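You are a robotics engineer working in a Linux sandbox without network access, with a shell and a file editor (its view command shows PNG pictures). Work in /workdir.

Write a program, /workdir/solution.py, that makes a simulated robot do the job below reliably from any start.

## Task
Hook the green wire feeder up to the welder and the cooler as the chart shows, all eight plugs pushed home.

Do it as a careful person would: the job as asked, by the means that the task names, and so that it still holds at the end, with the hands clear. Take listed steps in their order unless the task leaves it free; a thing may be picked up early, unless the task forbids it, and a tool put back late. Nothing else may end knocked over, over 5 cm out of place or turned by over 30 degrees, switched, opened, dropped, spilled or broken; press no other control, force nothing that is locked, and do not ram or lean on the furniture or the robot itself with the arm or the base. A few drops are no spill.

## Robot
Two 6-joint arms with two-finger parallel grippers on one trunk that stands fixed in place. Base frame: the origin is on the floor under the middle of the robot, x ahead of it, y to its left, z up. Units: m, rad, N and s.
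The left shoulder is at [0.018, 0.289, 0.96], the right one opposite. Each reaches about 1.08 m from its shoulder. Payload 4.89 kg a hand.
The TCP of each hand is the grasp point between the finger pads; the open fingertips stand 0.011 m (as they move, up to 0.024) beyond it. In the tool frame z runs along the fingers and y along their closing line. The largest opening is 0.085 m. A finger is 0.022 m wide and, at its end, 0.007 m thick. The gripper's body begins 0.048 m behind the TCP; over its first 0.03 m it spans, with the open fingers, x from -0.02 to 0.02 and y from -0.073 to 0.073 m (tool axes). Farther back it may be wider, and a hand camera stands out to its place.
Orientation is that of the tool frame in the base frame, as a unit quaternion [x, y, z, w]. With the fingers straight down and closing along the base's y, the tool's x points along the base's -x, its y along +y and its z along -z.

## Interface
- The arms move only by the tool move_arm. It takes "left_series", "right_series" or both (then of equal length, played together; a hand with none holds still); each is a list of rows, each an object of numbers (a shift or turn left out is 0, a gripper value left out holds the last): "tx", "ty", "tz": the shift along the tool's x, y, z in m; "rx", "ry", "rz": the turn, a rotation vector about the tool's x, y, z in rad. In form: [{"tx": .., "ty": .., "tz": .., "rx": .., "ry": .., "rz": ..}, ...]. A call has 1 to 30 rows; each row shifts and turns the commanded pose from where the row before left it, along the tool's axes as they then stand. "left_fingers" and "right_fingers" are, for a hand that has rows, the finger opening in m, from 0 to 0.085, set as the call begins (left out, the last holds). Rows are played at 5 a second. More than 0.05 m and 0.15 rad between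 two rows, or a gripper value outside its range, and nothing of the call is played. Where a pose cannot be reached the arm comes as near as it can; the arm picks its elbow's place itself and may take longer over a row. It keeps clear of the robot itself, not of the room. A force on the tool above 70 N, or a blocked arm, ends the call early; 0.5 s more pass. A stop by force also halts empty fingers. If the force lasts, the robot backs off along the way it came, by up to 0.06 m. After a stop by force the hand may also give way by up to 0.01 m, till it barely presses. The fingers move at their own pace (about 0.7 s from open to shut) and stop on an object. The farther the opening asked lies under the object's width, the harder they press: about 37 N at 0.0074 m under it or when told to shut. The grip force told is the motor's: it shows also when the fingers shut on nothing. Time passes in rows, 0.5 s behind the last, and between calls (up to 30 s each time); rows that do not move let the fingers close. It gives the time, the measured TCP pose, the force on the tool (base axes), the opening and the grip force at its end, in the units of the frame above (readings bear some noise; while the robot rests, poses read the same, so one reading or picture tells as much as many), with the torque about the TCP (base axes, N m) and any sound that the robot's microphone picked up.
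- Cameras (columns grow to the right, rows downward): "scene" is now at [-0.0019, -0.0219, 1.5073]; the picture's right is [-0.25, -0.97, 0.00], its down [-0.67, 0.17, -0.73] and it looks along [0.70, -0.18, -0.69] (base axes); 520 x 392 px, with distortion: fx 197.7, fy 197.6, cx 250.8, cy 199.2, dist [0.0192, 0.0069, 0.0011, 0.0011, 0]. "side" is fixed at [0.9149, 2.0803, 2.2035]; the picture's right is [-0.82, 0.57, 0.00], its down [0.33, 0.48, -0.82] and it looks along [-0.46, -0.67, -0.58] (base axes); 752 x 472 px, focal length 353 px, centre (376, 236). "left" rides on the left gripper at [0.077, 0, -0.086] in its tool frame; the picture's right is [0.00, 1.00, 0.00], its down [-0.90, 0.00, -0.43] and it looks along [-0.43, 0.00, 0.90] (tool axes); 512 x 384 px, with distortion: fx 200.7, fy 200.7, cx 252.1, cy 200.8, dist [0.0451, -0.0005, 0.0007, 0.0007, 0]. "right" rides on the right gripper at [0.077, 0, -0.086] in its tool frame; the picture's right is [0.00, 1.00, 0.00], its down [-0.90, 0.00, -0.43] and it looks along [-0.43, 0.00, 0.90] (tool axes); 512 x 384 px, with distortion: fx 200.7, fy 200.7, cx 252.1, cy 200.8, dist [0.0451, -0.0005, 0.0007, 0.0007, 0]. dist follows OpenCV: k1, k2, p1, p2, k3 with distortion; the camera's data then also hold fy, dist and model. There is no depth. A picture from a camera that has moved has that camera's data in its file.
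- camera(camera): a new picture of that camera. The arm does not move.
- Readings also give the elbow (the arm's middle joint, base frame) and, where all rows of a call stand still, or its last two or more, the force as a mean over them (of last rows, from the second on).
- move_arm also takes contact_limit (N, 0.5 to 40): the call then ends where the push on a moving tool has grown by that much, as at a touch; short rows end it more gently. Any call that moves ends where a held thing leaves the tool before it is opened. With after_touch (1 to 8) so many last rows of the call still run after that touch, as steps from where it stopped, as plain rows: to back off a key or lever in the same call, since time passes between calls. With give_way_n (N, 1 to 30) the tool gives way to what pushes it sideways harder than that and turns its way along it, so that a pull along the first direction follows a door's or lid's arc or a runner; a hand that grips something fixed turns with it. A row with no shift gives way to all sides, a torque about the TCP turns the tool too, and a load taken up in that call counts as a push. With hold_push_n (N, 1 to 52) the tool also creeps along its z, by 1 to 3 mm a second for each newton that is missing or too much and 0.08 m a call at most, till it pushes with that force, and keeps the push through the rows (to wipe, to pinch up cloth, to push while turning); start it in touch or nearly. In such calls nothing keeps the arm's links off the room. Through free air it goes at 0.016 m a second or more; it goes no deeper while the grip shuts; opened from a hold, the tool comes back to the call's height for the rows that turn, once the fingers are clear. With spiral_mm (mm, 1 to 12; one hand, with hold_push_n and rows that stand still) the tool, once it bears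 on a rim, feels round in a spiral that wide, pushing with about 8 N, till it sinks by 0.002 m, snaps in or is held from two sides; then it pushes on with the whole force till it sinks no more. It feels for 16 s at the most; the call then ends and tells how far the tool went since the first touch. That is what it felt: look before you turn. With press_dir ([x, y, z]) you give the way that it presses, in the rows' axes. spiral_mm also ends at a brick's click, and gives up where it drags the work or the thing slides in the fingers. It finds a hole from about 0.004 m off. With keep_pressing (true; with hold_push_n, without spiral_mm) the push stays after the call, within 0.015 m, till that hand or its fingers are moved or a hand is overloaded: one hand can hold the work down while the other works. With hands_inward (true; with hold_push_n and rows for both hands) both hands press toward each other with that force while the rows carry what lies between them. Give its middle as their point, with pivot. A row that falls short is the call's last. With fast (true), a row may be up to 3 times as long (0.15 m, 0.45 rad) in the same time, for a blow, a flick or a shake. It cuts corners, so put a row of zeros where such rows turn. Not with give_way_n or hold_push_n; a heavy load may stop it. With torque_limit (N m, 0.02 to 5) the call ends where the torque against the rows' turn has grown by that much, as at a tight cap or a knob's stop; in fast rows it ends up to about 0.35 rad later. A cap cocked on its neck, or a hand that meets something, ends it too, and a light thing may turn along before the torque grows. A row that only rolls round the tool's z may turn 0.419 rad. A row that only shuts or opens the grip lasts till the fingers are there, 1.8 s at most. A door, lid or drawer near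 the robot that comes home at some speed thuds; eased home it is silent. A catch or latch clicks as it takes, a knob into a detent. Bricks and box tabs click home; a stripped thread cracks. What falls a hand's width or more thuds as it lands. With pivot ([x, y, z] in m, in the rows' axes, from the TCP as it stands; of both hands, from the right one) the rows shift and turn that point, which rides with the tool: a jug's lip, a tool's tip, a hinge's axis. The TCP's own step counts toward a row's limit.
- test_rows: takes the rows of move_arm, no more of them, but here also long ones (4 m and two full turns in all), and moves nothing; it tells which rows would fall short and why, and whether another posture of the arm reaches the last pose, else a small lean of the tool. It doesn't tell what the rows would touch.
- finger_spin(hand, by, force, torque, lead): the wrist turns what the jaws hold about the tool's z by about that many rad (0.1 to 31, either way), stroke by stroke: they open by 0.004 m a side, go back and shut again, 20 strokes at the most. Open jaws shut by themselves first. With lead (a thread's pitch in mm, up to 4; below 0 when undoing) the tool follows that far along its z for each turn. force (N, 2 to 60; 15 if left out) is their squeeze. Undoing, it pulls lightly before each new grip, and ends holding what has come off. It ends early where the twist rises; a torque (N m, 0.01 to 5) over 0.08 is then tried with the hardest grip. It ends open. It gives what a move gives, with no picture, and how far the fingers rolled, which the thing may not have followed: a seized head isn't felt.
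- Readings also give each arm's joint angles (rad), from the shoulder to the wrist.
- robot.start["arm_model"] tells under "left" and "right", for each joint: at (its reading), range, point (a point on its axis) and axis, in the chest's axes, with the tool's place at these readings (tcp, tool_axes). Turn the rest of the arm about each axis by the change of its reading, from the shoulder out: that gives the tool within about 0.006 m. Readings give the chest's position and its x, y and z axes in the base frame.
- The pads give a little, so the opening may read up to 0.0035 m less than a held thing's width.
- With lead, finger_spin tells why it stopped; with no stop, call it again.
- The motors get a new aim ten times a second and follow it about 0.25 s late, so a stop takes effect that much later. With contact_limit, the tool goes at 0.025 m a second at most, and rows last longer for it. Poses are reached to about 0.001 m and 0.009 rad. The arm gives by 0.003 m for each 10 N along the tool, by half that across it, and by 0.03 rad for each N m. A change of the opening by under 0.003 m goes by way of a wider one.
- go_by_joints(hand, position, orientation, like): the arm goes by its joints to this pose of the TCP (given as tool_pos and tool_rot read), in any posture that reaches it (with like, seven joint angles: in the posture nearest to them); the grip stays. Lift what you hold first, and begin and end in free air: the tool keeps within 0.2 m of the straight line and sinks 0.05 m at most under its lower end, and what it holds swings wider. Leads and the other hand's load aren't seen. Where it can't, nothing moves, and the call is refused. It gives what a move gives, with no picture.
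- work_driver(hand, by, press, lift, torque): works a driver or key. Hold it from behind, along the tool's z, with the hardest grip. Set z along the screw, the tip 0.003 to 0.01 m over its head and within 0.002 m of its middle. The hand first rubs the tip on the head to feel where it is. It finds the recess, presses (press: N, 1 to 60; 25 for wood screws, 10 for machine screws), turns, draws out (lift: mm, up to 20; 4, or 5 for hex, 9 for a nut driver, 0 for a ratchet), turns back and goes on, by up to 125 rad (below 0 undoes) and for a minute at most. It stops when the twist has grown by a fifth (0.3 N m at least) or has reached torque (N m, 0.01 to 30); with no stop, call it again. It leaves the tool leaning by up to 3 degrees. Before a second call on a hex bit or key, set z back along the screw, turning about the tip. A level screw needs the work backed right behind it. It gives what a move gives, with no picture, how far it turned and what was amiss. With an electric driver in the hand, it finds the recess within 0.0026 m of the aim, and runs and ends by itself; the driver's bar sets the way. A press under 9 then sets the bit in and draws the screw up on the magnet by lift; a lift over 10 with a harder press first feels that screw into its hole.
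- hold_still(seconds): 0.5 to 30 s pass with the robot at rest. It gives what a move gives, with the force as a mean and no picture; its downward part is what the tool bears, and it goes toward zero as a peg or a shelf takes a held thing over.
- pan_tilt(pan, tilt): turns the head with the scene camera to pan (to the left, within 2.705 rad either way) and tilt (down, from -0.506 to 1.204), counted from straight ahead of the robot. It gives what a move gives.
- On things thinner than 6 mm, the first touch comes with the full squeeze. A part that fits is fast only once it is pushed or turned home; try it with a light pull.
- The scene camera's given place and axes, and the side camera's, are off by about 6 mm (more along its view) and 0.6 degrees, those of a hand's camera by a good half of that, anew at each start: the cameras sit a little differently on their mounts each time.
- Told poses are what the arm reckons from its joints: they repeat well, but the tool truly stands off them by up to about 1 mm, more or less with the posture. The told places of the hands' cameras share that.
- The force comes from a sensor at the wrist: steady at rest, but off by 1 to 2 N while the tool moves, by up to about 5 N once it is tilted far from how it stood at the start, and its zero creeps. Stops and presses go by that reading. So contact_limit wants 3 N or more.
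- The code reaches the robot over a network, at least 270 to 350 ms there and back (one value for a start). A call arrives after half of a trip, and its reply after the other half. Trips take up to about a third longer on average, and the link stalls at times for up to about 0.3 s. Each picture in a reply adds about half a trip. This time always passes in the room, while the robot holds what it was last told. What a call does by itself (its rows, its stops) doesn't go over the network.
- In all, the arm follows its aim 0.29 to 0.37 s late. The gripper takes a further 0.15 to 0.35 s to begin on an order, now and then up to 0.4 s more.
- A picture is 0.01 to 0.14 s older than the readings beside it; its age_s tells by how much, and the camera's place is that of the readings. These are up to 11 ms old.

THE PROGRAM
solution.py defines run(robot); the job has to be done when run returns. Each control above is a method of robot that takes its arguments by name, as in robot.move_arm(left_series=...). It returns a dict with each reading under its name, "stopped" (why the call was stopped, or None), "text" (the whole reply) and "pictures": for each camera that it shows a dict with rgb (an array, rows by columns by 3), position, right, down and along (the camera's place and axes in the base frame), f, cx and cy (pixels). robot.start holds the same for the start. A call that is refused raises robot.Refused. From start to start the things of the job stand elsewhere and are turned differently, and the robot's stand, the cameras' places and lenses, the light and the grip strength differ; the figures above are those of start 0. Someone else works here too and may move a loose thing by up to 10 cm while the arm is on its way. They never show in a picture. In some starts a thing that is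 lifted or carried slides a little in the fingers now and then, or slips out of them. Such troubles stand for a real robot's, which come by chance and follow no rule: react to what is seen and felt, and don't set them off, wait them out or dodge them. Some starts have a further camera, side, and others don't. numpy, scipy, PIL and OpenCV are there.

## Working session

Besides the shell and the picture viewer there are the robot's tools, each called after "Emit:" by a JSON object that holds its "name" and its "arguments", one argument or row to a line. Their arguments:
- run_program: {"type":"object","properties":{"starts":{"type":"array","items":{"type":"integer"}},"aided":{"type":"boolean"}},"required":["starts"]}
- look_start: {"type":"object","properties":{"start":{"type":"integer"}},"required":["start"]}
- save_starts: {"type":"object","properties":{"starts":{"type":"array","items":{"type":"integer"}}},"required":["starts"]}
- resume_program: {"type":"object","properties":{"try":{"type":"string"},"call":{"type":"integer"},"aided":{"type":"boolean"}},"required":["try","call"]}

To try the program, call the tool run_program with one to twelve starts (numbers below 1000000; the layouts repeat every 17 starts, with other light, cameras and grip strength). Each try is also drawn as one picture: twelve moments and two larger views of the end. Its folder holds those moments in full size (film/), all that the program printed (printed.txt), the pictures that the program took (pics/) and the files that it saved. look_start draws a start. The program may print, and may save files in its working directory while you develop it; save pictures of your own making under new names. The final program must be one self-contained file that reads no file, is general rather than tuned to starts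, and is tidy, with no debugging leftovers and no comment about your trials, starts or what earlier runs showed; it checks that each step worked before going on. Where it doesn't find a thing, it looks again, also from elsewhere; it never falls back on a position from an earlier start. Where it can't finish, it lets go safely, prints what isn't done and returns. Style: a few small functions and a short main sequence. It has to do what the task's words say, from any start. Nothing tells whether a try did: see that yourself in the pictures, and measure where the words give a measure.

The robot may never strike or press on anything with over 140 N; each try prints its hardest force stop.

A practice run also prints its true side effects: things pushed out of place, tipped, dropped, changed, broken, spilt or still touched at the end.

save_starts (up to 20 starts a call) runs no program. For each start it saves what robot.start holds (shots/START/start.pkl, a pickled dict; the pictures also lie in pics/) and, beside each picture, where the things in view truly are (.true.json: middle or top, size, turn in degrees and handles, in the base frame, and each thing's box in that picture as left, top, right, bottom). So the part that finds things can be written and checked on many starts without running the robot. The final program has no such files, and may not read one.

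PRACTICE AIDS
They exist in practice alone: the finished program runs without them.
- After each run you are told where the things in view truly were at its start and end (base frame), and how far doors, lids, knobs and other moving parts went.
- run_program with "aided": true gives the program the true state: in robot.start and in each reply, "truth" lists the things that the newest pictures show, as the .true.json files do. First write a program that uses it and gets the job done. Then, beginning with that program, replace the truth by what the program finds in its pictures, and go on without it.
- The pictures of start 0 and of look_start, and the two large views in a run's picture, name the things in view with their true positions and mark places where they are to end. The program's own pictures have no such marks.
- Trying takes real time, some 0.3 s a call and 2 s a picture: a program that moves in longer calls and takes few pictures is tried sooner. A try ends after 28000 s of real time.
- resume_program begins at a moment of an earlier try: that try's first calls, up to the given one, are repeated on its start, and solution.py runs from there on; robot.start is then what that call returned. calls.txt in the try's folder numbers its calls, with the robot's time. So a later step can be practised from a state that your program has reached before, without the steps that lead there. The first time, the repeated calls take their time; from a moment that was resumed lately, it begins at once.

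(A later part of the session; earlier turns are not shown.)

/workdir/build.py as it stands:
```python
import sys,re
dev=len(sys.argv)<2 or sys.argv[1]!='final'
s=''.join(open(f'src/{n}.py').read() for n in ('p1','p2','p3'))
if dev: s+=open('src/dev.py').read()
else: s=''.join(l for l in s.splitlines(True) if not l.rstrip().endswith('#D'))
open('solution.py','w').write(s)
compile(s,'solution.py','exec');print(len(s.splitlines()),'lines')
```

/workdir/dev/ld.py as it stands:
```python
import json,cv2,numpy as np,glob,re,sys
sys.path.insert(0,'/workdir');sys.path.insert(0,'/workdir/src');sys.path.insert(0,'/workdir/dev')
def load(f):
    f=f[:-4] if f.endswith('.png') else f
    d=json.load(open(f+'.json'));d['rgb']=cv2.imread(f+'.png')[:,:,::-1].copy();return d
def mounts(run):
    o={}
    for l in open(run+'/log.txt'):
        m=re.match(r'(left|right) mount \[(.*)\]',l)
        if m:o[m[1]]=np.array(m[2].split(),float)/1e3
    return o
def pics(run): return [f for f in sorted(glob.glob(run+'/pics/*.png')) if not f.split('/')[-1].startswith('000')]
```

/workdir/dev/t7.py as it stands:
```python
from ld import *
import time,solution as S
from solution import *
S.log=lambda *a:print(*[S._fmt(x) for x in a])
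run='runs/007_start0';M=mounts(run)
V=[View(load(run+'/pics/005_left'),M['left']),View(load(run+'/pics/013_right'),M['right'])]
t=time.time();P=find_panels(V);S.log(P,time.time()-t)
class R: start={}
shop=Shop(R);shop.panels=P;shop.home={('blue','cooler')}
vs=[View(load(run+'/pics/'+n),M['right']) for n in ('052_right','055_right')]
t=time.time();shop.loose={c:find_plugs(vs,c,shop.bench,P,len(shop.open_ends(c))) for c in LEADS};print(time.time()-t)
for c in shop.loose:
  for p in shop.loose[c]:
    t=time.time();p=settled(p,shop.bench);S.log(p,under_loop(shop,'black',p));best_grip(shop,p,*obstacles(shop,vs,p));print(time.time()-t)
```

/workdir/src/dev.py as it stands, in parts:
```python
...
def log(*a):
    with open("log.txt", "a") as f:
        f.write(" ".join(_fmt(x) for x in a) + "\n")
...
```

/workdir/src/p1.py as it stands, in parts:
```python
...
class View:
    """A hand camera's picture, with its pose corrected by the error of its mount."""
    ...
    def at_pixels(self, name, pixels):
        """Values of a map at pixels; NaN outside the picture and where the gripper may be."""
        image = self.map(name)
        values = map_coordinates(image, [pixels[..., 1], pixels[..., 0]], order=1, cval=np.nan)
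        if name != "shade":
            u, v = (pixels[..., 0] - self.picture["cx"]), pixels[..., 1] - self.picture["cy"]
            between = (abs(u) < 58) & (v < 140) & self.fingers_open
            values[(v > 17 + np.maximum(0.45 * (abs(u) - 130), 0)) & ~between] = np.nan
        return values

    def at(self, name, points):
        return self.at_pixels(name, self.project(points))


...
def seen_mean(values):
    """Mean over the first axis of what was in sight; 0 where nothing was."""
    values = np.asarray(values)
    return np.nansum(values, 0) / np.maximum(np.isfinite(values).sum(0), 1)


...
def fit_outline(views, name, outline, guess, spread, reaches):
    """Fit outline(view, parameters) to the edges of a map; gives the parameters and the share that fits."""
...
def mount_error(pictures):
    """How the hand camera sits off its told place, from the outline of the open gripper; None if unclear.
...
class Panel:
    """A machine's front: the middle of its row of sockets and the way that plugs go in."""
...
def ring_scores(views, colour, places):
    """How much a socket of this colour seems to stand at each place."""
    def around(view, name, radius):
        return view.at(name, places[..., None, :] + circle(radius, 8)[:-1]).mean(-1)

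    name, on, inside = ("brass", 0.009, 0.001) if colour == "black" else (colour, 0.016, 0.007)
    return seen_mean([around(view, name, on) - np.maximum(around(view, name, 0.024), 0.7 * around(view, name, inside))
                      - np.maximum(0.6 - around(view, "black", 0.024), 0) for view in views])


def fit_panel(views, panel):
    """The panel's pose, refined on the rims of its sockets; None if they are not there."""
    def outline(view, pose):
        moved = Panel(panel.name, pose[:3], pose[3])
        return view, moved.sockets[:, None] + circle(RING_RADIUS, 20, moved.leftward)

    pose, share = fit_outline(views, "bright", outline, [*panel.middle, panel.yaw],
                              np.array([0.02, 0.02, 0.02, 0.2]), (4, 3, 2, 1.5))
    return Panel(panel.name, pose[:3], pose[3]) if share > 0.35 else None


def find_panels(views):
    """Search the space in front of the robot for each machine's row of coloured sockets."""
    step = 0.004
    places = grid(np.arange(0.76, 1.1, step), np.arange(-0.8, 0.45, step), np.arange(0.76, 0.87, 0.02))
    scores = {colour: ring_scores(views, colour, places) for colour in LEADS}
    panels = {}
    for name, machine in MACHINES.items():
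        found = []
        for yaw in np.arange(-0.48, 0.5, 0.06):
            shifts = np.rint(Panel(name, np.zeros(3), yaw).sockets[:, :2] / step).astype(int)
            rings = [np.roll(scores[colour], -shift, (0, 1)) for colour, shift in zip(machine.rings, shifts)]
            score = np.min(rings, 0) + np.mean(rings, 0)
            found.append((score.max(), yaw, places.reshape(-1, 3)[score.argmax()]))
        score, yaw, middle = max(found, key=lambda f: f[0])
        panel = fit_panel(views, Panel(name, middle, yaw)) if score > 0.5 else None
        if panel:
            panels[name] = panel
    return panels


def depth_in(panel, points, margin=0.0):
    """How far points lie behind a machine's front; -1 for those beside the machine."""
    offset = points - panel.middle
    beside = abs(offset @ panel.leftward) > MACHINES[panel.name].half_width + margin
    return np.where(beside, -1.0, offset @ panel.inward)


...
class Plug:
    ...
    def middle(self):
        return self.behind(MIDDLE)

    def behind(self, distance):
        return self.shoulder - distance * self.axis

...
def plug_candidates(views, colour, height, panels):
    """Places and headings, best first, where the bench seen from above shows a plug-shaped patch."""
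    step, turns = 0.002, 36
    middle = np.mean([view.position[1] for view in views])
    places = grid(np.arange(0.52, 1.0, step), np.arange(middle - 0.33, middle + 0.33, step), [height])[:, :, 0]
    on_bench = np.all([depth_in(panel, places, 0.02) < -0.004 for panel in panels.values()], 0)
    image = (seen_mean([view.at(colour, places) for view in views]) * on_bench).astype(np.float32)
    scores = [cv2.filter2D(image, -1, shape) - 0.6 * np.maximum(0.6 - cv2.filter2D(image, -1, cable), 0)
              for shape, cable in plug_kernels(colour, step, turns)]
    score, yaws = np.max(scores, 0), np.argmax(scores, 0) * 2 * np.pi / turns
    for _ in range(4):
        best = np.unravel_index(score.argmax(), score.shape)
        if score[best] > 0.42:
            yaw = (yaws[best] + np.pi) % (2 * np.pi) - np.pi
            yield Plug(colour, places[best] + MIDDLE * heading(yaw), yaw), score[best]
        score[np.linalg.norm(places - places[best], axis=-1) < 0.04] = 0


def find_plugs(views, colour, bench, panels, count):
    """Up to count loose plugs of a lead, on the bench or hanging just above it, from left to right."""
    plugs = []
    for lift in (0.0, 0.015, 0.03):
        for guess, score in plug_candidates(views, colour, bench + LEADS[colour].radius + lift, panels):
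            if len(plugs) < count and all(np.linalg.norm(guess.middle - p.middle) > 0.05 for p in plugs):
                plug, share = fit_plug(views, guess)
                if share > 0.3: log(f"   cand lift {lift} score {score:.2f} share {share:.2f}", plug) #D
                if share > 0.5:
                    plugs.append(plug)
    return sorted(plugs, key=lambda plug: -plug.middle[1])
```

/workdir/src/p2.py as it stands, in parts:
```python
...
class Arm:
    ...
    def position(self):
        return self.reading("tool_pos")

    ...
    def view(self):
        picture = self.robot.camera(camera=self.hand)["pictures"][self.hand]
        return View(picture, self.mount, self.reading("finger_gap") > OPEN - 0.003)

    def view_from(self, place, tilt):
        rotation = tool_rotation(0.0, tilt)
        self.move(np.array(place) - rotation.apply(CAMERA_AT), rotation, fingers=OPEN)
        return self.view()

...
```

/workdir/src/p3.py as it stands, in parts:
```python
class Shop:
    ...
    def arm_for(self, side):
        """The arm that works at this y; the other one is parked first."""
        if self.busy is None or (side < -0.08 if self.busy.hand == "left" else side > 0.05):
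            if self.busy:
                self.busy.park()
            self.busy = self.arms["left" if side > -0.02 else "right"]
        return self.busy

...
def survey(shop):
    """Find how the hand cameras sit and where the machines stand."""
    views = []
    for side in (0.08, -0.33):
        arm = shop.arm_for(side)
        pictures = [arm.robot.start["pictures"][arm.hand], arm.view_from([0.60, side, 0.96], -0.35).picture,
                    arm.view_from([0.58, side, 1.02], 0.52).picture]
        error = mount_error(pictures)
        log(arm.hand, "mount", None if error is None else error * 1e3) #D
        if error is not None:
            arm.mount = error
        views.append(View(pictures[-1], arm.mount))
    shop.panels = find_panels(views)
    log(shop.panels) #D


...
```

View /workdir/view/a.png

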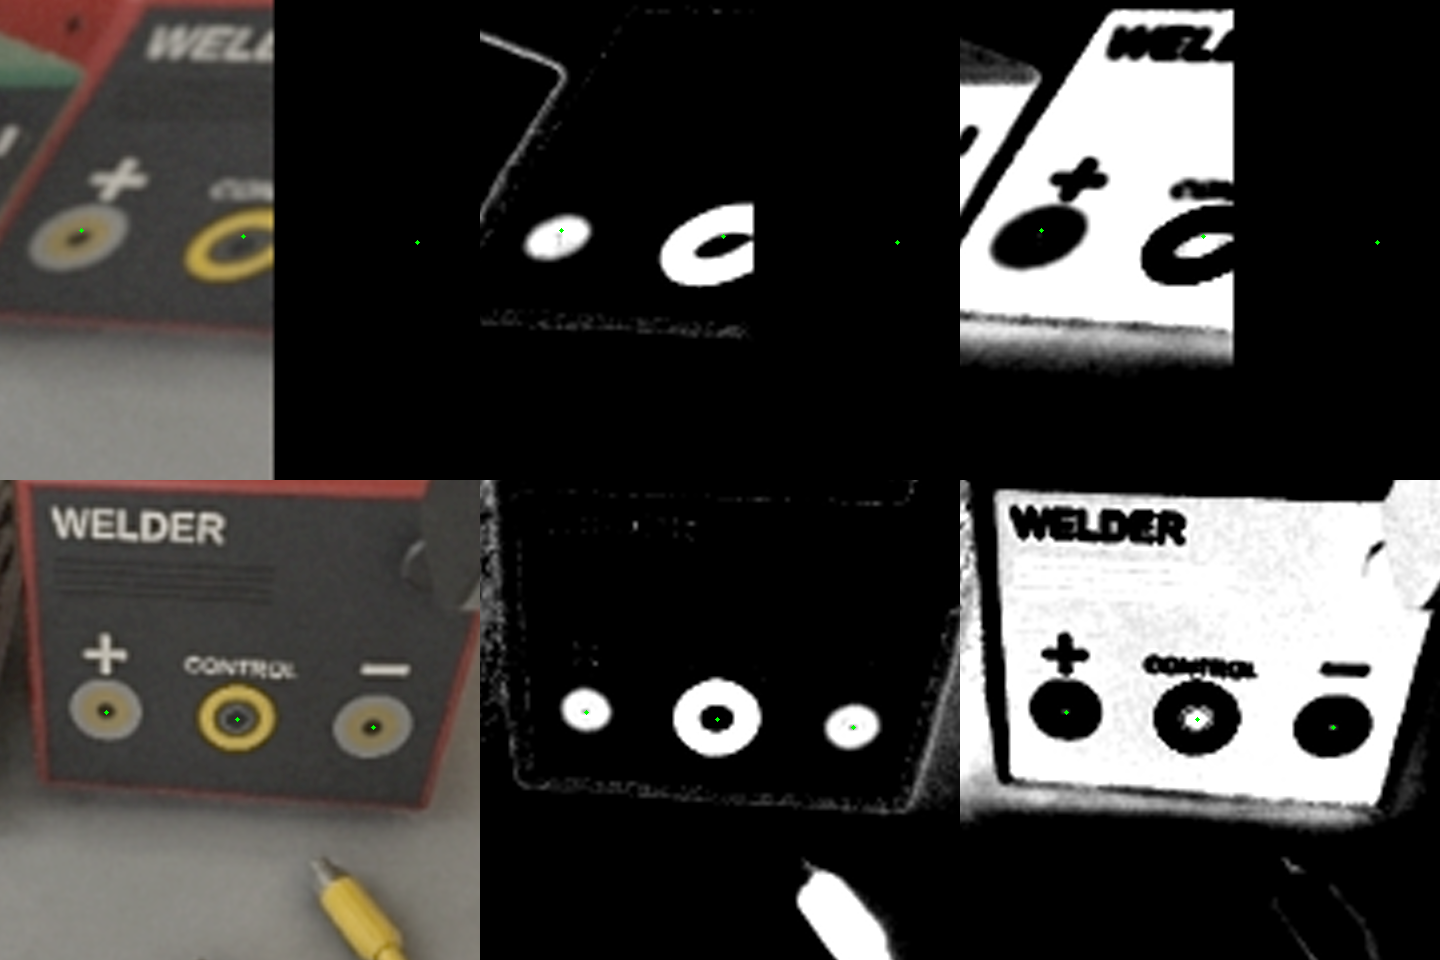

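```bash
cd /workdir; python - <<'E'
s=open('src/p1.py').read()
s=s.replace('''            values[(v > 17 + np.maximum(0.45 * (abs(u) - 130), 0)) & ~between] = np.nan''','''            tips = 25 if self.fingers_open else 17
            values[(v > tips + np.maximum(0.45 * (abs(u) - 130), 0)) & ~between] = np.nan''')
a=s.index('    name, on, inside =');b=s.index('def fit_panel')
s=s[:a]+'''    name, on, off = ("brass", 0.007, 0.016) if colour == "black" else (colour, 0.016, 0.005)
    return seen_mean([around(view, name, on) - around(view, name, off)
                      - 1.5 * np.maximum(0.7 - around(view, "black", 0.025), 0) for view in views])


'''+s[b:]
s=s.replace('''    pose, share = fit_outline(views, "bright", outline,''','''    near = sorted(views, key=lambda view: abs(view.position[1] - panel.middle[1]))[:3]
    pose, share = fit_outline(near, "bright", outline,''')
s=s.replace('''    return Panel(panel.name, pose[:3], pose[3]) if share > 0.35 else None''','''    log("  fit", panel, share) #D
    return Panel(panel.name, pose[:3], pose[3]) if share > 0.4 else None''')
s=s.replace("np.arange(0.76, 1.1, step), np.arange(-0.8, 0.45, step), np.arange(0.76, 0.87, 0.02))","np.arange(0.78, 1.04, step), np.arange(-0.75, 0.4, step), np.arange(0.77, 0.84, 0.01))")
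s=s.replace('''    on_bench = np.all([depth_in(panel, places, 0.02) < -0.004 for panel in panels.values()], 0)
''','''    on_bench = np.all([depth_in(panel, places, 0.02) < -0.004 for panel in panels.values()], 0)
    on_bench &= places[..., 0] < max(panel.middle[0] for panel in panels.values())
''')
s=s.replace('''                if share > 0.5:
''','''                pin = seen_mean([view.at("brass", plug.behind(np.array([[-0.008], [-0.011]]))) for view in views])
                if share > 0.5 and (colour != "black" or pin.max() > 0.2 or share > 0.8):
''')
open('src/p1.py','w').write(s)
s=open('src/p3.py').read()
a=s.index('    views = []\n    for side in (0.08');b=s.index('    shop.panels = find')
s=s[:a]+'''    views = []
    for sides in ((-0.42, -0.23), (0.15, -0.03)):
        arm = shop.arm_for(sides[0])
        pictures = [arm.robot.start["pictures"][arm.hand], arm.view_from([0.60, sides[0], 0.96], -0.35).picture]
        pictures += [arm.view_from([0.58, side, 1.0], 0.64).picture for side in sides]
        error = mount_error(pictures)
        log(arm.hand, "mount", None if error is None else error * 1e3) #D
        if error is not None:
            arm.mount = error
        views += [View(picture, arm.mount) for picture in pictures[2:]]
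'''+s[b:]
s=s.replace("for sides in ((-0.42, -0.23), (0.15, -0.03)):","for sides in ((0.15, -0.03), (-0.42, -0.23)):")
open('src/p3.py','w').write(s)
E
python build.py;python dev/t7.py
```

```text
834 lines
  fit cooler[0.9200 0.1500 0.8000 yaw -3.4] 0.8
  fit feeder[0.8960 -0.1060 0.8000 yaw 0.0] 0.68125
  fit welder[0.9240 -0.3900 0.8000 yaw -3.4] 0.7096774193548387
cooler[0.9175 0.1499 0.8014 yaw 0.8] feeder[0.8934 -0.1044 0.8013 yaw -0.9] welder[0.9199 -0.3879 0.8045 yaw -6.0] 3.3424429893493652
   cand lift 0.0 score 0.54 share 1.00 blue[0.8665 -0.0240 0.7569 yaw -14 pitch -20]
   cand lift 0.0 score 0.90 share 1.00 red[0.7522 0.1964 0.7481 yaw 13 pitch 0]
   cand lift 0.0 score 0.89 share 1.00 red[0.8057 -0.0483 0.7485 yaw 12 pitch -1]
   cand lift 0.0 score 0.68 share 0.93 black[0.7593 -0.2461 0.7534 yaw 9 pitch 6]
   cand lift 0.03 score 0.52 share 0.38 black[0.9130 -0.2964 0.7817 yaw 111 pitch 1]
   cand lift 0.03 score 0.44 share 0.36 black[0.9228 0.0943 0.7709 yaw -88 pitch -1]
   cand lift 0.0 score 0.88 share 0.83 yellow[0.7587 -0.1880 0.7505 yaw 18 pitch 1]
5.854894399642944
blue[0.8665 -0.0240 0.7569 yaw -14 pitch -20] -0.18606970497568362
  grip (0.72, 0.0, 0.0, 0.01, 0.01) risk 0.0 plain 10.9 soft 1251
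0.07719302177429199
red[0.7522 0.1964 0.7489 yaw 13 pitch 0] -0.40577010322879803
  grip (0.42, -0.008, 0.0, 0.01, 0.01) risk 0.1 plain 0.6 soft 281
0.06989932060241699
red[0.8057 -0.0483 0.7489 yaw 12 pitch 0] -0.15603429405448233
  grip (0.42, 0.0, 0.0, 0.01, 0.01) risk 0.0 plain 0.0 soft 637
0.07267141342163086
black[0.7592 -0.2462 0.7524 yaw 9 pitch 0] -0.025458136047154054
  grip (0.42, 0.0, 0.0, 0.01, 0.01) risk 0.0 plain 0.0 soft 822
0.06983280181884766
yellow[0.7587 -0.1880 0.7499 yaw 18 pitch 0] -0.04219533533539293
  grip (0.72, -0.008, 0.22, 0.01, 0.01) risk 1.5 plain 9.1 soft 430
0.06957745552062988
```

Emit:
{"name": "run_program", "arguments": {
  "starts": [0,6],
  "aided": true
}}

```text
start 0: the program ran to its end; ended at 384 s after 182 calls; force stops 0; side effects: none; picture: runs/009_start0/film.png
truly, at the start (base frame, m): black power lead middle [0.675, -0.314, 0.747]; black plug middle [0.758, -0.246, 0.752], turned -85.0 degrees; black plug middle [0.768, -0.366, 0.752], turned -85.0 degrees; yellow control lead middle [0.678, -0.352, 0.744]; yellow plug middle [0.758, -0.189, 0.749], turned -72.0 degrees; yellow plug middle [0.838, -0.436, 0.749], turned -72.0 degrees; blue hose middle [0.688, 0.086, 0.745]; blue plug middle [0.774, 0.149, 0.748], turned -88.0 degrees; blue plug middle [0.778, 0.029, 0.748], turned -88.0 degrees; red hose middle [0.655, 0.047, 0.745]; red plug middle [0.752, 0.196, 0.748], turned -78.0 degrees; red plug middle [0.804, -0.048, 0.748], turned -78.0 degrees
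truly, at the end (base frame, m): black power lead middle [0.8, -0.265, 0.794]; black plug middle [0.872, -0.206, 0.802], turned -91.0 degrees; black plug middle [0.905, -0.321, 0.801], turned -94.0 degrees; yellow control lead middle [0.759, -0.259, 0.77]; yellow plug middle [0.869, -0.137, 0.8], turned -90.0 degrees; yellow plug middle [0.895, -0.385, 0.802], turned -96.0 degrees; blue hose middle [0.795, 0.061, 0.796]; blue plug middle [0.895, 0.118, 0.801], turned -91.0 degrees; blue plug middle [0.872, -0.003, 0.802], turned -91.0 degrees; red hose middle [0.759, 0.059, 0.784]; red plug middle [0.896, 0.184, 0.801], turned -90.0 degrees; red plug middle [0.872, -0.069, 0.801], turned -90.0 degrees
left: []

start 6: the program ran to its end; ended at 430 s after 197 calls; force stops 0; side effects: none; picture: runs/009_start6/film.png
truly, at the start (base frame, m): black power lead middle [0.724, -0.436, 0.747]; black plug middle [0.797, -0.357, 0.752], turned -77.0 degrees; black plug middle [0.824, -0.475, 0.752], turned -77.0 degrees; yellow control lead middle [0.672, -0.439, 0.744]; yellow plug middle [0.78, -0.294, 0.749], turned -83.0 degrees; yellow plug middle [0.813, -0.552, 0.749], turned -83.0 degrees; blue hose middle [0.66, -0.041, 0.745]; blue plug middle [0.742, 0.028, 0.748], turned -84.0 degrees; blue plug middle [0.755, -0.091, 0.748], turned -84.0 degrees; red hose middle [0.629, -0.053, 0.744]; red plug middle [0.754, 0.073, 0.748], turned -89.0 degrees; red plug middle [0.757, -0.176, 0.748], turned -89.0 degrees
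truly, at the end (base frame, m): black power lead middle [0.79, -0.358, 0.794]; black plug middle [0.865, -0.3, 0.802], turned -93.0 degrees; black plug middle [0.892, -0.415, 0.801], turned -92.0 degrees; yellow control lead middle [0.752, -0.354, 0.772]; yellow plug middle [0.865, -0.231, 0.801], turned -93.0 degrees; yellow plug middle [0.886, -0.481, 0.801], turned -93.0 degrees; blue hose middle [0.781, -0.041, 0.798]; blue plug middle [0.867, 0.016, 0.802], turned -92.0 degrees; blue plug middle [0.873, -0.098, 0.802], turned -91.0 degrees; red hose middle [0.743, -0.039, 0.783]; red plug middle [0.868, 0.082, 0.801], turned -92.0 degrees; red plug middle [0.87, -0.163, 0.801], turned -92.0 degrees
left: []
```

```bash
cd /workdir; ls runs | tail -3
```

```text
008_start0
009_start0
009_start6
```

```bash
cd /workdir; ls -l --time-style=full-iso solution.py runs/009_start*/solution.py runs/009_start*/film.png | cut -c30-; grep -v "pic \|cand \|  fit" runs/009_start6/log.txt | cut -c1-190 | sed 's/stopped in row//; s/the force on the tool changed by as much as was asked; the//'
```

```text
725 1970-01-01 00:00:00.000000000 +0000 runs/009_start0/film.png
671 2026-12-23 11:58:02.217812824 +0000 runs/009_start0/solution.py
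391 1970-01-01 00:00:00.000000000 +0000 runs/009_start6/film.png
671 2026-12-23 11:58:04.660552610 +0000 runs/009_start6/solution.py
671 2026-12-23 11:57:08.469731764 +0000 solution.py
left mount [-0.8  2.8  2.3 -2.9  1.  -0.2]
right mount [-0.2  2.8 -5.4 -5.3 -0.7  6.7]
cooler[0.8890 0.0482 0.8030 yaw -1.1] feeder[0.8903 -0.1991 0.8028 yaw -2.9] welder[0.9095 -0.4816 0.8032 yaw -2.2]
JOB blue ['feeder', 'cooler'] 0 25.2
  grip (0.42, 0.0, 0.0, 0.01, 0.01) risk 0.0 plain 0.0 soft 265
  refit 0.83 1.00 blue[0.7525 -0.0910 0.7494 yaw 5 pitch -7]
  grip (0.42, 0.0, 0.0, 0.01, 0.01) risk 0.0 plain 0.0 soft 236
  gap 0.017
      #28 t=64.0 right [0.8496, -0.0952, 0.8212] F [ 3.6 -0.3 -1.1] gap 0.017  11 (right hand):  []
  touch [-9.2  0.2 -1. ]
      #29 t=66.7 right [0.8627, -0.0954, 0.8213] F [-17.   -3.    1.3] gap 0.017  ['heard: snap']
  press 28  True [-17.   -3.    1.3]
  end [ 3.8 -0.3 -0.8]
  pull 2.2 gave 0.1
JOB blue ['cooler'] 1 75.8
  grip (0.42, 0.0, 0.0, 0.01, 0.01) risk 0.0 plain 0.0 soft 443
  refit 1.00 1.00 blue[0.8527 0.0453 0.7485 yaw 13 pitch -7]
  grip (0.42, 0.0, 0.0, 0.01, 0.01) risk 0.0 plain 0.0 soft 445
  gap 0.016
      #48 t=107.5 right [0.8367, 0.017, 0.8214] F [-1.  -0.1 -1. ] gap 0.015  9 (right hand):   []
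  touch [-15.   1.  -1.]
      #49 t=115.6 right [0.8586, 0.0169, 0.8246] F [-1.6  0.5 -0.2] gap 0.015  8 (right hand): it sank and bears again, or is held from two sides; the com ['the right tool went
  press 25 6 True [-1.6  0.5 -0.2]
  end [6.9 1.  2.1]
  pull 4.5 gave 0.1
JOB red ['feeder', 'cooler'] 0 124.4
  grip (0.42, 0.0, 0.0, 0.01, 0.01) risk 0.0 plain 0.0 soft 264
  refit 0.94 0.83 red[0.7577 -0.1760 0.7486 yaw 1 pitch 1]
  grip (0.42, 0.0, 0.0, 0.01, 0.01) risk 0.0 plain 0.0 soft 221
  gap 0.017
      #68 t=156.8 right [0.8496, -0.1625, 0.8226] F [ 2.8  1.5 -2.1] gap 0.017  13 (right hand):  []
  touch [-5.8  0.8  0.4]
      #69 t=159.4 right [0.8623, -0.1626, 0.8216] F [-17.2   1.6  -0.3] gap 0.017  ['heard: snap']
  press 28  True [-17.2   1.6  -0.3]
  end [ 6.9  0.4 -0.6]
  pull 4.2 gave 0.1
JOB red ['cooler'] 1 168.2
  grip (0.42, 0.0, 0.0, 0.01, 0.01) risk 0.0 plain 0.0 soft 36
  refit 1.00 1.00 red[0.7459 0.1156 0.7493 yaw 24 pitch -0]
  grip (0.42, 0.0, 0.0, 0.01, 0.01) risk 0.0 plain 0.0 soft 16
  gap 0.017
      #90 t=207.5 left [0.8447, 0.0814, 0.8218] F [ 0.9 -2.6  0. ] gap 0.016  12 (left hand):   []
  touch [-8.3 -0.6 -0.6]
      #91 t=210.1 left [0.8555, 0.0814, 0.8212] F [-17.6   0.3   1.1] gap 0.016  ['heard: snap']
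  press 28  True [-17.6   0.3   1.1]
  end [ 2.5 -0.4 -1.2]
  pull 2.3 gave 0.2
JOB black ['feeder', 'welder'] 0 218.6
  in the way yellow[0.7789 -0.2941 0.7529 yaw 6 pitch 10] -0.017 goal yellow[0.7815 -0.2277 0.7515 yaw -3 pitch 0]
  grip (0.42, 0.0, 0.0, 0.01, 0.01) risk 0.0 plain 0.0 soft 432
  refit 0.78 1.00 yellow[0.7791 -0.2934 0.7514 yaw 8 pitch 8]
  grip (0.42, 0.0, 0.0, 0.01, 0.01) risk 0.0 plain 0.0 soft 432
  gap 0.019
JOB black ['feeder', 'welder'] 1 257.1
  grip (0.42, 0.0, 0.0, 0.01, 0.01) risk 0.0 plain 0.0 soft 216
  refit 0.98 0.94 black[0.7964 -0.3573 0.7526 yaw 13 pitch -0]
  grip (0.42, 0.0, 0.0, 0.01, 0.01) risk 0.0 plain 0.0 soft 216
  gap 0.025
      #127 t=287.9 right [0.8402, -0.2994, 0.8191] F [ 0.9 -1.1 -0.5] gap 0.025  13 (right hand):  []
  touch [-10.   -0.2   0.4]
      #128 t=290.5 right [0.8513, -0.2998, 0.8195] F [-22.1  -2.5   1.5] gap 0.025  ['heard: snap']
  press 28  True [-22.1  -2.5   1.5]
  end [ 1.002 -0.361  0.647]
  pull 3.0 gave 0.1
JOB black ['welder'] 2 299.8
  grip (0.42, 0.0, 0.0, 0.01, 0.01) risk 0.0 plain 0.0 soft 0
  refit 0.98 0.94 black[0.8009 -0.4462 0.7514 yaw -30 pitch -1]
  grip (0.42, 0.0, 0.0, 0.01, 0.01) risk 0.0 plain 0.0 soft 0
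  gap 0.023
      #147 t=329.7 right [0.8651, -0.4138, 0.8198] F [-0.1 -1.1  0.2] gap 0.023  10 (right hand):  []
  touch [-11.9   0.4   0.7]
      #148 t=332.3 right [0.8786, -0.4144, 0.8199] F [-16.3  -1.1   0.9] gap 0.023  ['heard: snap']
  press 28  True [-16.3  -1.1   0.9]
  end [ 1.287 -0.269  0.34 ]
  pull 7.1 gave 0.0
JOB yellow ['feeder', 'welder'] 0 341.0
  grip (0.42, 0.0, 0.0, 0.01, 0.01) risk 0.0 plain 0.0 soft 687
  refit 0.78 1.00 yellow[0.7818 -0.2272 0.7519 yaw 2 pitch 7]
  grip (0.42, 0.0, 0.0, 0.01, 0.01) risk 0.0 plain 0.0 soft 687
  gap 0.019
      #167 t=369.8 right [0.8467, -0.2309, 0.8207] F [ 3.5  0.4 -1.1] gap 0.019  12 (right hand):  []
  touch [-5.8  0.4 -0.5]
      #168 t=372.4 right [0.8572, -0.2304, 0.8205] F [-19.6   2.8   1.5] gap 0.019  ['heard: snap']
  press 28  True [-19.6   2.8   1.5]
  end [ 4.5  0.9 -1. ]
  pull 2.2 gave 0.1
JOB yellow ['welder'] 1 381.7
  grip (0.42, 0.0, 0.0, 0.01, 0.01) risk 0.0 plain 0.0 soft 372
  refit 0.67 0.89 yellow[0.8085 -0.5413 0.7508 yaw -22 pitch 3]
  grip (0.42, 0.0, 0.0, 0.01, 0.01) risk 0.0 plain 0.0 soft 372
  gap 0.019
      #187 t=410.3 right [0.867, -0.4796, 0.8221] F [ 2.4 -0.4 -1.8] gap 0.019  11 (right hand):  []
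  touch [-6.3  0.5  0.5]
      #188 t=412.9 right [0.8783, -0.48, 0.8215] F [-18.2   0.7   1.9] gap 0.019  ['heard: snap']
  press 28  True [-18.2   0.7   1.9]
  end [ 4.7  0.  -0.5]
  pull 3.5 gave 0.1
```

View /workdir/runs/009_start6/film.png

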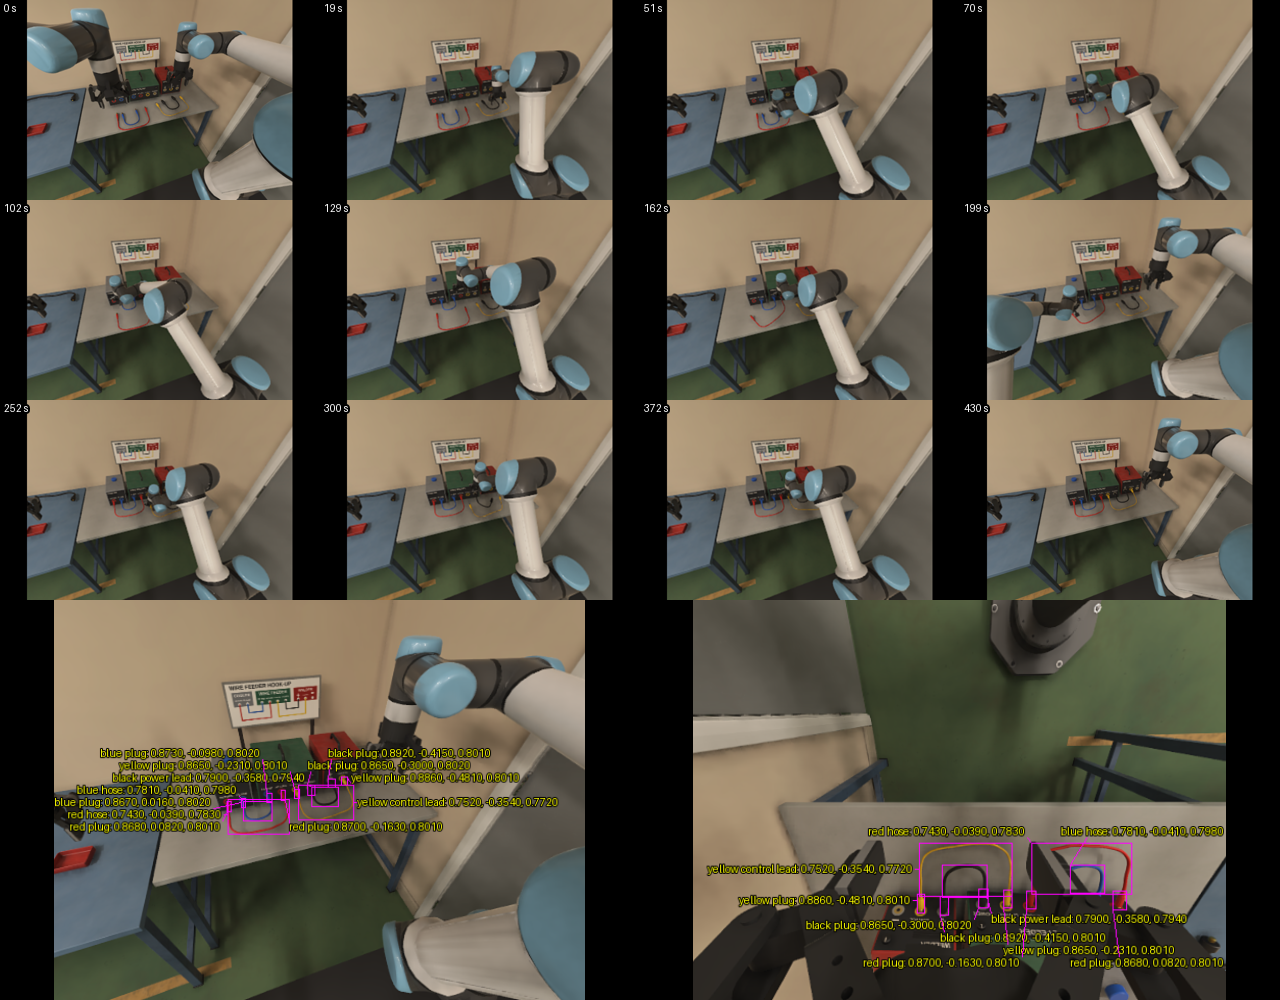

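Emit:
{"name": "run_program", "arguments": {
  "starts": [1,3,5,8,9,11,14,15],
  "aided": true
}}

```text
start 1: the program ran to its end; ended at 473 s after 195 calls; force stops 0; side effects: none; picture: runs/010_start1/film.png
truly, at the start (base frame, m): black power lead middle [0.677, -0.288, 0.747]; black plug middle [0.776, -0.247, 0.752], turned -102.0 degrees; black plug middle [0.752, -0.365, 0.752], turned -101.0 degrees; yellow control lead middle [0.613, -0.285, 0.74]; yellow plug middle [0.735, -0.154, 0.749], turned -89.0 degrees; yellow plug middle [0.741, -0.41, 0.749], turned -89.0 degrees; blue hose middle [0.661, -0.029, 0.745]; blue plug middle [0.75, 0.03, 0.748], turned -91.0 degrees; blue plug middle [0.749, -0.09, 0.748], turned -91.0 degrees; red hose middle [0.698, 0.056, 0.748]; red plug middle [0.797, 0.214, 0.748], turned -73.0 degrees; red plug middle [0.844, -0.046, 0.748], turned -80.0 degrees
truly, at the end (base frame, m): black power lead middle [0.777, -0.262, 0.794]; black plug middle [0.869, -0.208, 0.802], turned -94.0 degrees; black plug middle [0.862, -0.326, 0.801], turned -91.0 degrees; yellow control lead middle [0.743, -0.259, 0.771]; yellow plug middle [0.87, -0.139, 0.801], turned -93.0 degrees; yellow plug middle [0.859, -0.392, 0.802], turned -92.0 degrees; blue hose middle [0.78, 0.042, 0.798]; blue plug middle [0.86, 0.107, 0.801], turned -83.0 degrees; blue plug middle [0.879, -0.007, 0.802], turned -90.0 degrees; red hose middle [0.799, 0.092, 0.784]; red plug middle [0.947, 0.242, 0.75], turned -77.0 degrees; red plug middle [0.876, -0.07, 0.802], turned -94.0 degrees
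left: [('red', 'cooler')]

start 3: the program ran to its end; ended at 832 s after 347 calls; force stops 0; side effects: none; picture: runs/010_start3/film.png
truly, at the start (base frame, m): black power lead middle [0.722, -0.385, 0.747]; black plug middle [0.792, -0.304, 0.752], turned -75.0 degrees; black plug middle [0.823, -0.42, 0.752], turned -75.0 degrees; yellow control lead middle [0.652, -0.383, 0.744]; yellow plug middle [0.744, -0.228, 0.749], turned -77.0 degrees; yellow plug middle [0.803, -0.481, 0.749], turned -77.0 degrees; blue hose middle [0.725, 0.007, 0.745]; blue plug middle [0.788, 0.094, 0.748], turned -70.0 degrees; blue plug middle [0.829, -0.019, 0.748], turned -70.0 degrees; red hose middle [0.687, 0.044, 0.745]; red plug middle [0.816, 0.166, 0.748], turned -91.0 degrees; red plug middle [0.81, -0.084, 0.748], turned -91.0 degrees
truly, at the end (base frame, m): black power lead middle [0.801, -0.304, 0.794]; black plug middle [0.873, -0.253, 0.802], turned -93.0 degrees; black plug middle [0.908, -0.356, 0.801], turned -98.0 degrees; yellow control lead middle [0.757, -0.295, 0.769]; yellow plug middle [0.871, -0.185, 0.801], turned -90.0 degrees; yellow plug middle [0.893, -0.419, 0.801], turned -101.0 degrees; blue hose middle [0.783, 0.006, 0.769]; blue plug middle [0.865, 0.08, 0.748], turned -79.0 degrees; blue plug middle [0.874, -0.051, 0.801], turned -91.0 degrees; red hose middle [0.751, -0.019, 0.783]; red plug middle [0.888, 0.106, 0.801], turned -73.0 degrees; red plug middle [0.874, -0.118, 0.801], turned -89.0 degrees
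left: [('blue', 'cooler')]

start 5: the program ran to its end; ended at 510 s after 228 calls; force stops 0; side effects: none; picture: runs/010_start5/film.png
truly, at the start (base frame, m): black power lead middle [0.687, -0.47, 0.747]; black plug middle [0.762, -0.395, 0.752], turned -79.0 degrees; black plug middle [0.785, -0.513, 0.752], turned -79.0 degrees; yellow control lead middle [0.659, -0.48, 0.744]; yellow plug middle [0.749, -0.323, 0.749], turned -76.0 degrees; yellow plug middle [0.813, -0.575, 0.749], turned -76.0 degrees; blue hose middle [0.745, -0.081, 0.745]; blue plug middle [0.84, -0.03, 0.748], turned -96.0 degrees; blue plug middle [0.827, -0.15, 0.748], turned -96.0 degrees; red hose middle [0.663, -0.113, 0.745]; red plug middle [0.774, 0.027, 0.748], turned -83.0 degrees; red plug middle [0.804, -0.222, 0.748], turned -83.0 degrees
truly, at the end (base frame, m): black power lead middle [0.78, -0.405, 0.794]; black plug middle [0.872, -0.356, 0.802], turned -92.0 degrees; black plug middle [0.867, -0.458, 0.801], turned -88.0 degrees; yellow control lead middle [0.741, -0.402, 0.777]; yellow plug middle [0.87, -0.287, 0.801], turned -90.0 degrees; yellow plug middle [0.865, -0.523, 0.802], turned -91.0 degrees; blue hose middle [0.786, -0.095, 0.797]; blue plug middle [0.879, -0.036, 0.801], turned -89.0 degrees; blue plug middle [0.872, -0.153, 0.802], turned -89.0 degrees; red hose middle [0.748, -0.096, 0.785]; red plug middle [0.877, 0.03, 0.801], turned -89.0 degrees; red plug middle [0.872, -0.219, 0.801], turned -90.0 degrees
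left: []

start 8: the program ran to its end; ended at 514 s after 230 calls; force stops 0; side effects: none; picture: runs/010_start8/film.png
truly, at the start (base frame, m): black power lead middle [0.716, -0.425, 0.747]; black plug middle [0.754, -0.325, 0.752], turned -55.0 degrees; black plug middle [0.823, -0.423, 0.752], turned -55.0 degrees; yellow control lead middle [0.684, -0.347, 0.744]; yellow plug middle [0.822, -0.23, 0.749], turned -96.0 degrees; yellow plug middle [0.796, -0.489, 0.749], turned -96.0 degrees; blue hose middle [0.707, 0.049, 0.745]; blue plug middle [0.801, 0.1, 0.748], turned -96.0 degrees; blue plug middle [0.789, -0.02, 0.748], turned -96.0 degrees; red hose middle [0.651, 0.052, 0.745]; red plug middle [0.8, 0.149, 0.748], turned -102.0 degrees; red plug middle [0.75, -0.096, 0.748], turned -102.0 degrees
truly, at the end (base frame, m): black power lead middle [0.791, -0.305, 0.795]; black plug middle [0.872, -0.256, 0.802], turned -93.0 degrees; black plug middle [0.891, -0.357, 0.801], turned -95.0 degrees; yellow control lead middle [0.75, -0.298, 0.767]; yellow plug middle [0.869, -0.187, 0.801], turned -90.0 degrees; yellow plug middle [0.88, -0.42, 0.801], turned -98.0 degrees; blue hose middle [0.792, 0.004, 0.797]; blue plug middle [0.89, 0.059, 0.801], turned -89.0 degrees; blue plug middle [0.872, -0.054, 0.802], turned -89.0 degrees; red hose middle [0.753, 0.002, 0.782]; red plug middle [0.887, 0.124, 0.801], turned -88.0 degrees; red plug middle [0.872, -0.119, 0.801], turned -90.0 degrees
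left: []

start 9: the program ran to its end; ended at 420 s after 180 calls; force stops 0; side effects: none; picture: runs/010_start9/film.png
truly, at the start (base frame, m): black power lead middle [0.692, -0.471, 0.747]; black plug middle [0.775, -0.403, 0.752], turned -85.0 degrees; black plug middle [0.786, -0.523, 0.752], turned -85.0 degrees; yellow control lead middle [0.692, -0.462, 0.744]; yellow plug middle [0.807, -0.32, 0.749], turned -81.0 degrees; yellow plug middle [0.831, -0.578, 0.749], turned -88.0 degrees; blue hose middle [0.763, -0.029, 0.745]; blue plug middle [0.867, -0.006, 0.748], turned -112.0 degrees; blue plug middle [0.822, -0.118, 0.748], turned -112.0 degrees; red hose middle [0.644, -0.125, 0.745]; red plug middle [0.713, 0.038, 0.748], turned -67.0 degrees; red plug middle [0.809, -0.192, 0.748], turned -67.0 degrees
truly, at the end (base frame, m): black power lead middle [0.794, -0.419, 0.793]; black plug middle [0.886, -0.361, 0.801], turned -89.0 degrees; black plug middle [0.88, -0.476, 0.801], turned -88.0 degrees; yellow control lead middle [0.753, -0.42, 0.783]; yellow plug middle [0.879, -0.292, 0.802], turned -87.0 degrees; yellow plug middle [0.88, -0.541, 0.803], turned -90.0 degrees; blue hose middle [0.808, -0.092, 0.797]; blue plug middle [0.915, -0.035, 0.801], turned -89.0 degrees; blue plug middle [0.875, -0.157, 0.802], turned -89.0 degrees; red hose middle [0.772, -0.097, 0.784]; red plug middle [0.912, 0.031, 0.801], turned -88.0 degrees; red plug middle [0.878, -0.224, 0.801], turned -87.0 degrees
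left: []

start 11: the program ran to its end; ended at 457 s after 201 calls; force stops 0; side effects: none; picture: runs/010_start11/film.png
truly, at the start (base frame, m): black power lead middle [0.726, -0.385, 0.747]; black plug middle [0.8, -0.308, 0.752], turned -78.0 degrees; black plug middle [0.825, -0.425, 0.752], turned -78.0 degrees; yellow control lead middle [0.658, -0.32, 0.744]; yellow plug middle [0.819, -0.238, 0.749], turned -109.0 degrees; yellow plug middle [0.734, -0.484, 0.749], turned -109.0 degrees; blue hose middle [0.734, 0.009, 0.745]; blue plug middle [0.822, 0.069, 0.748], turned -90.0 degrees; blue plug middle [0.822, -0.051, 0.748], turned -90.0 degrees; red hose middle [0.627, 0.045, 0.744]; red plug middle [0.766, 0.155, 0.748], turned -96.0 degrees; red plug middle [0.739, -0.093, 0.748], turned -96.0 degrees
truly, at the end (base frame, m): black power lead middle [0.793, -0.314, 0.794]; black plug middle [0.872, -0.256, 0.802], turned -91.0 degrees; black plug middle [0.891, -0.369, 0.801], turned -90.0 degrees; yellow control lead middle [0.755, -0.311, 0.775]; yellow plug middle [0.87, -0.187, 0.802], turned -90.0 degrees; yellow plug middle [0.888, -0.434, 0.802], turned -92.0 degrees; blue hose middle [0.779, 0.011, 0.798]; blue plug middle [0.86, 0.076, 0.802], turned -92.0 degrees; blue plug middle [0.872, -0.052, 0.802], turned -91.0 degrees; red hose middle [0.744, 0.013, 0.788]; red plug middle [0.864, 0.142, 0.802], turned -93.0 degrees; red plug middle [0.872, -0.119, 0.801], turned -90.0 degrees
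left: []

start 14: the program ran to its end; ended at 450 s after 208 calls; force stops 0; side effects: none; picture: runs/010_start14/film.png
truly, at the start (base frame, m): black power lead middle [0.666, -0.474, 0.747]; black plug middle [0.721, -0.382, 0.752], turned -65.0 degrees; black plug middle [0.772, -0.491, 0.752], turned -65.0 degrees; yellow control lead middle [0.663, -0.444, 0.744]; yellow plug middle [0.821, -0.355, 0.749], turned -107.0 degrees; yellow plug middle [0.746, -0.604, 0.749], turned -107.0 degrees; blue hose middle [0.697, -0.166, 0.745]; blue plug middle [0.789, -0.111, 0.748], turned -93.0 degrees; blue plug middle [0.783, -0.231, 0.748], turned -93.0 degrees; red hose middle [0.642, -0.181, 0.745]; red plug middle [0.755, -0.044, 0.748], turned -84.0 degrees; red plug middle [0.781, -0.292, 0.748], turned -84.0 degrees
truly, at the end (base frame, m): black power lead middle [0.783, -0.405, 0.795]; black plug middle [0.869, -0.354, 0.802], turned -93.0 degrees; black plug middle [0.876, -0.459, 0.801], turned -90.0 degrees; yellow control lead middle [0.745, -0.402, 0.771]; yellow plug middle [0.867, -0.285, 0.801], turned -91.0 degrees; yellow plug middle [0.872, -0.524, 0.802], turned -92.0 degrees; blue hose middle [0.778, -0.097, 0.797]; blue plug middle [0.863, -0.04, 0.801], turned -92.0 degrees; blue plug middle [0.872, -0.152, 0.802], turned -90.0 degrees; red hose middle [0.741, -0.096, 0.783]; red plug middle [0.863, 0.026, 0.801], turned -91.0 degrees; red plug middle [0.871, -0.217, 0.801], turned -91.0 degrees
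left: []

start 15: the program ran to its end; ended at 645 s after 280 calls; force stops 0; side effects: none; picture: runs/010_start15/film.png
truly, at the start (base frame, m): black power lead middle [0.714, -0.336, 0.75]; black plug middle [0.8, -0.272, 0.752], turned -88.0 degrees; black plug middle [0.804, -0.394, 0.753], turned -88.0 degrees; yellow control lead middle [0.682, -0.234, 0.744]; yellow plug middle [0.794, -0.093, 0.749], turned -84.0 degrees; yellow plug middle [0.82, -0.351, 0.749], turned -85.0 degrees; blue hose middle [0.729, 0.077, 0.745]; blue plug middle [0.812, 0.144, 0.748], turned -85.0 degrees; blue plug middle [0.822, 0.024, 0.748], turned -85.0 degrees; red hose middle [0.684, 0.091, 0.745]; red plug middle [0.821, 0.204, 0.748], turned -95.0 degrees; red plug middle [0.799, -0.045, 0.748], turned -95.0 degrees
truly, at the end (base frame, m): black power lead middle [0.789, -0.287, 0.791]; black plug middle [0.871, -0.209, 0.801], turned -87.0 degrees; black plug middle [0.868, -0.392, 0.791], turned -119.0 degrees; yellow control lead middle [0.763, -0.255, 0.767]; yellow plug middle [0.87, -0.137, 0.801], turned -90.0 degrees; yellow plug middle [0.905, -0.369, 0.8], turned -95.0 degrees; blue hose middle [0.787, 0.043, 0.796]; blue plug middle [0.882, 0.101, 0.801], turned -81.0 degrees; blue plug middle [0.871, -0.004, 0.802], turned -87.0 degrees; red hose middle [0.742, 0.036, 0.782]; red plug middle [0.868, 0.165, 0.801], turned -79.0 degrees; red plug middle [0.871, -0.07, 0.801], turned -88.0 degrees
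left: [('black', 'welder')]
```

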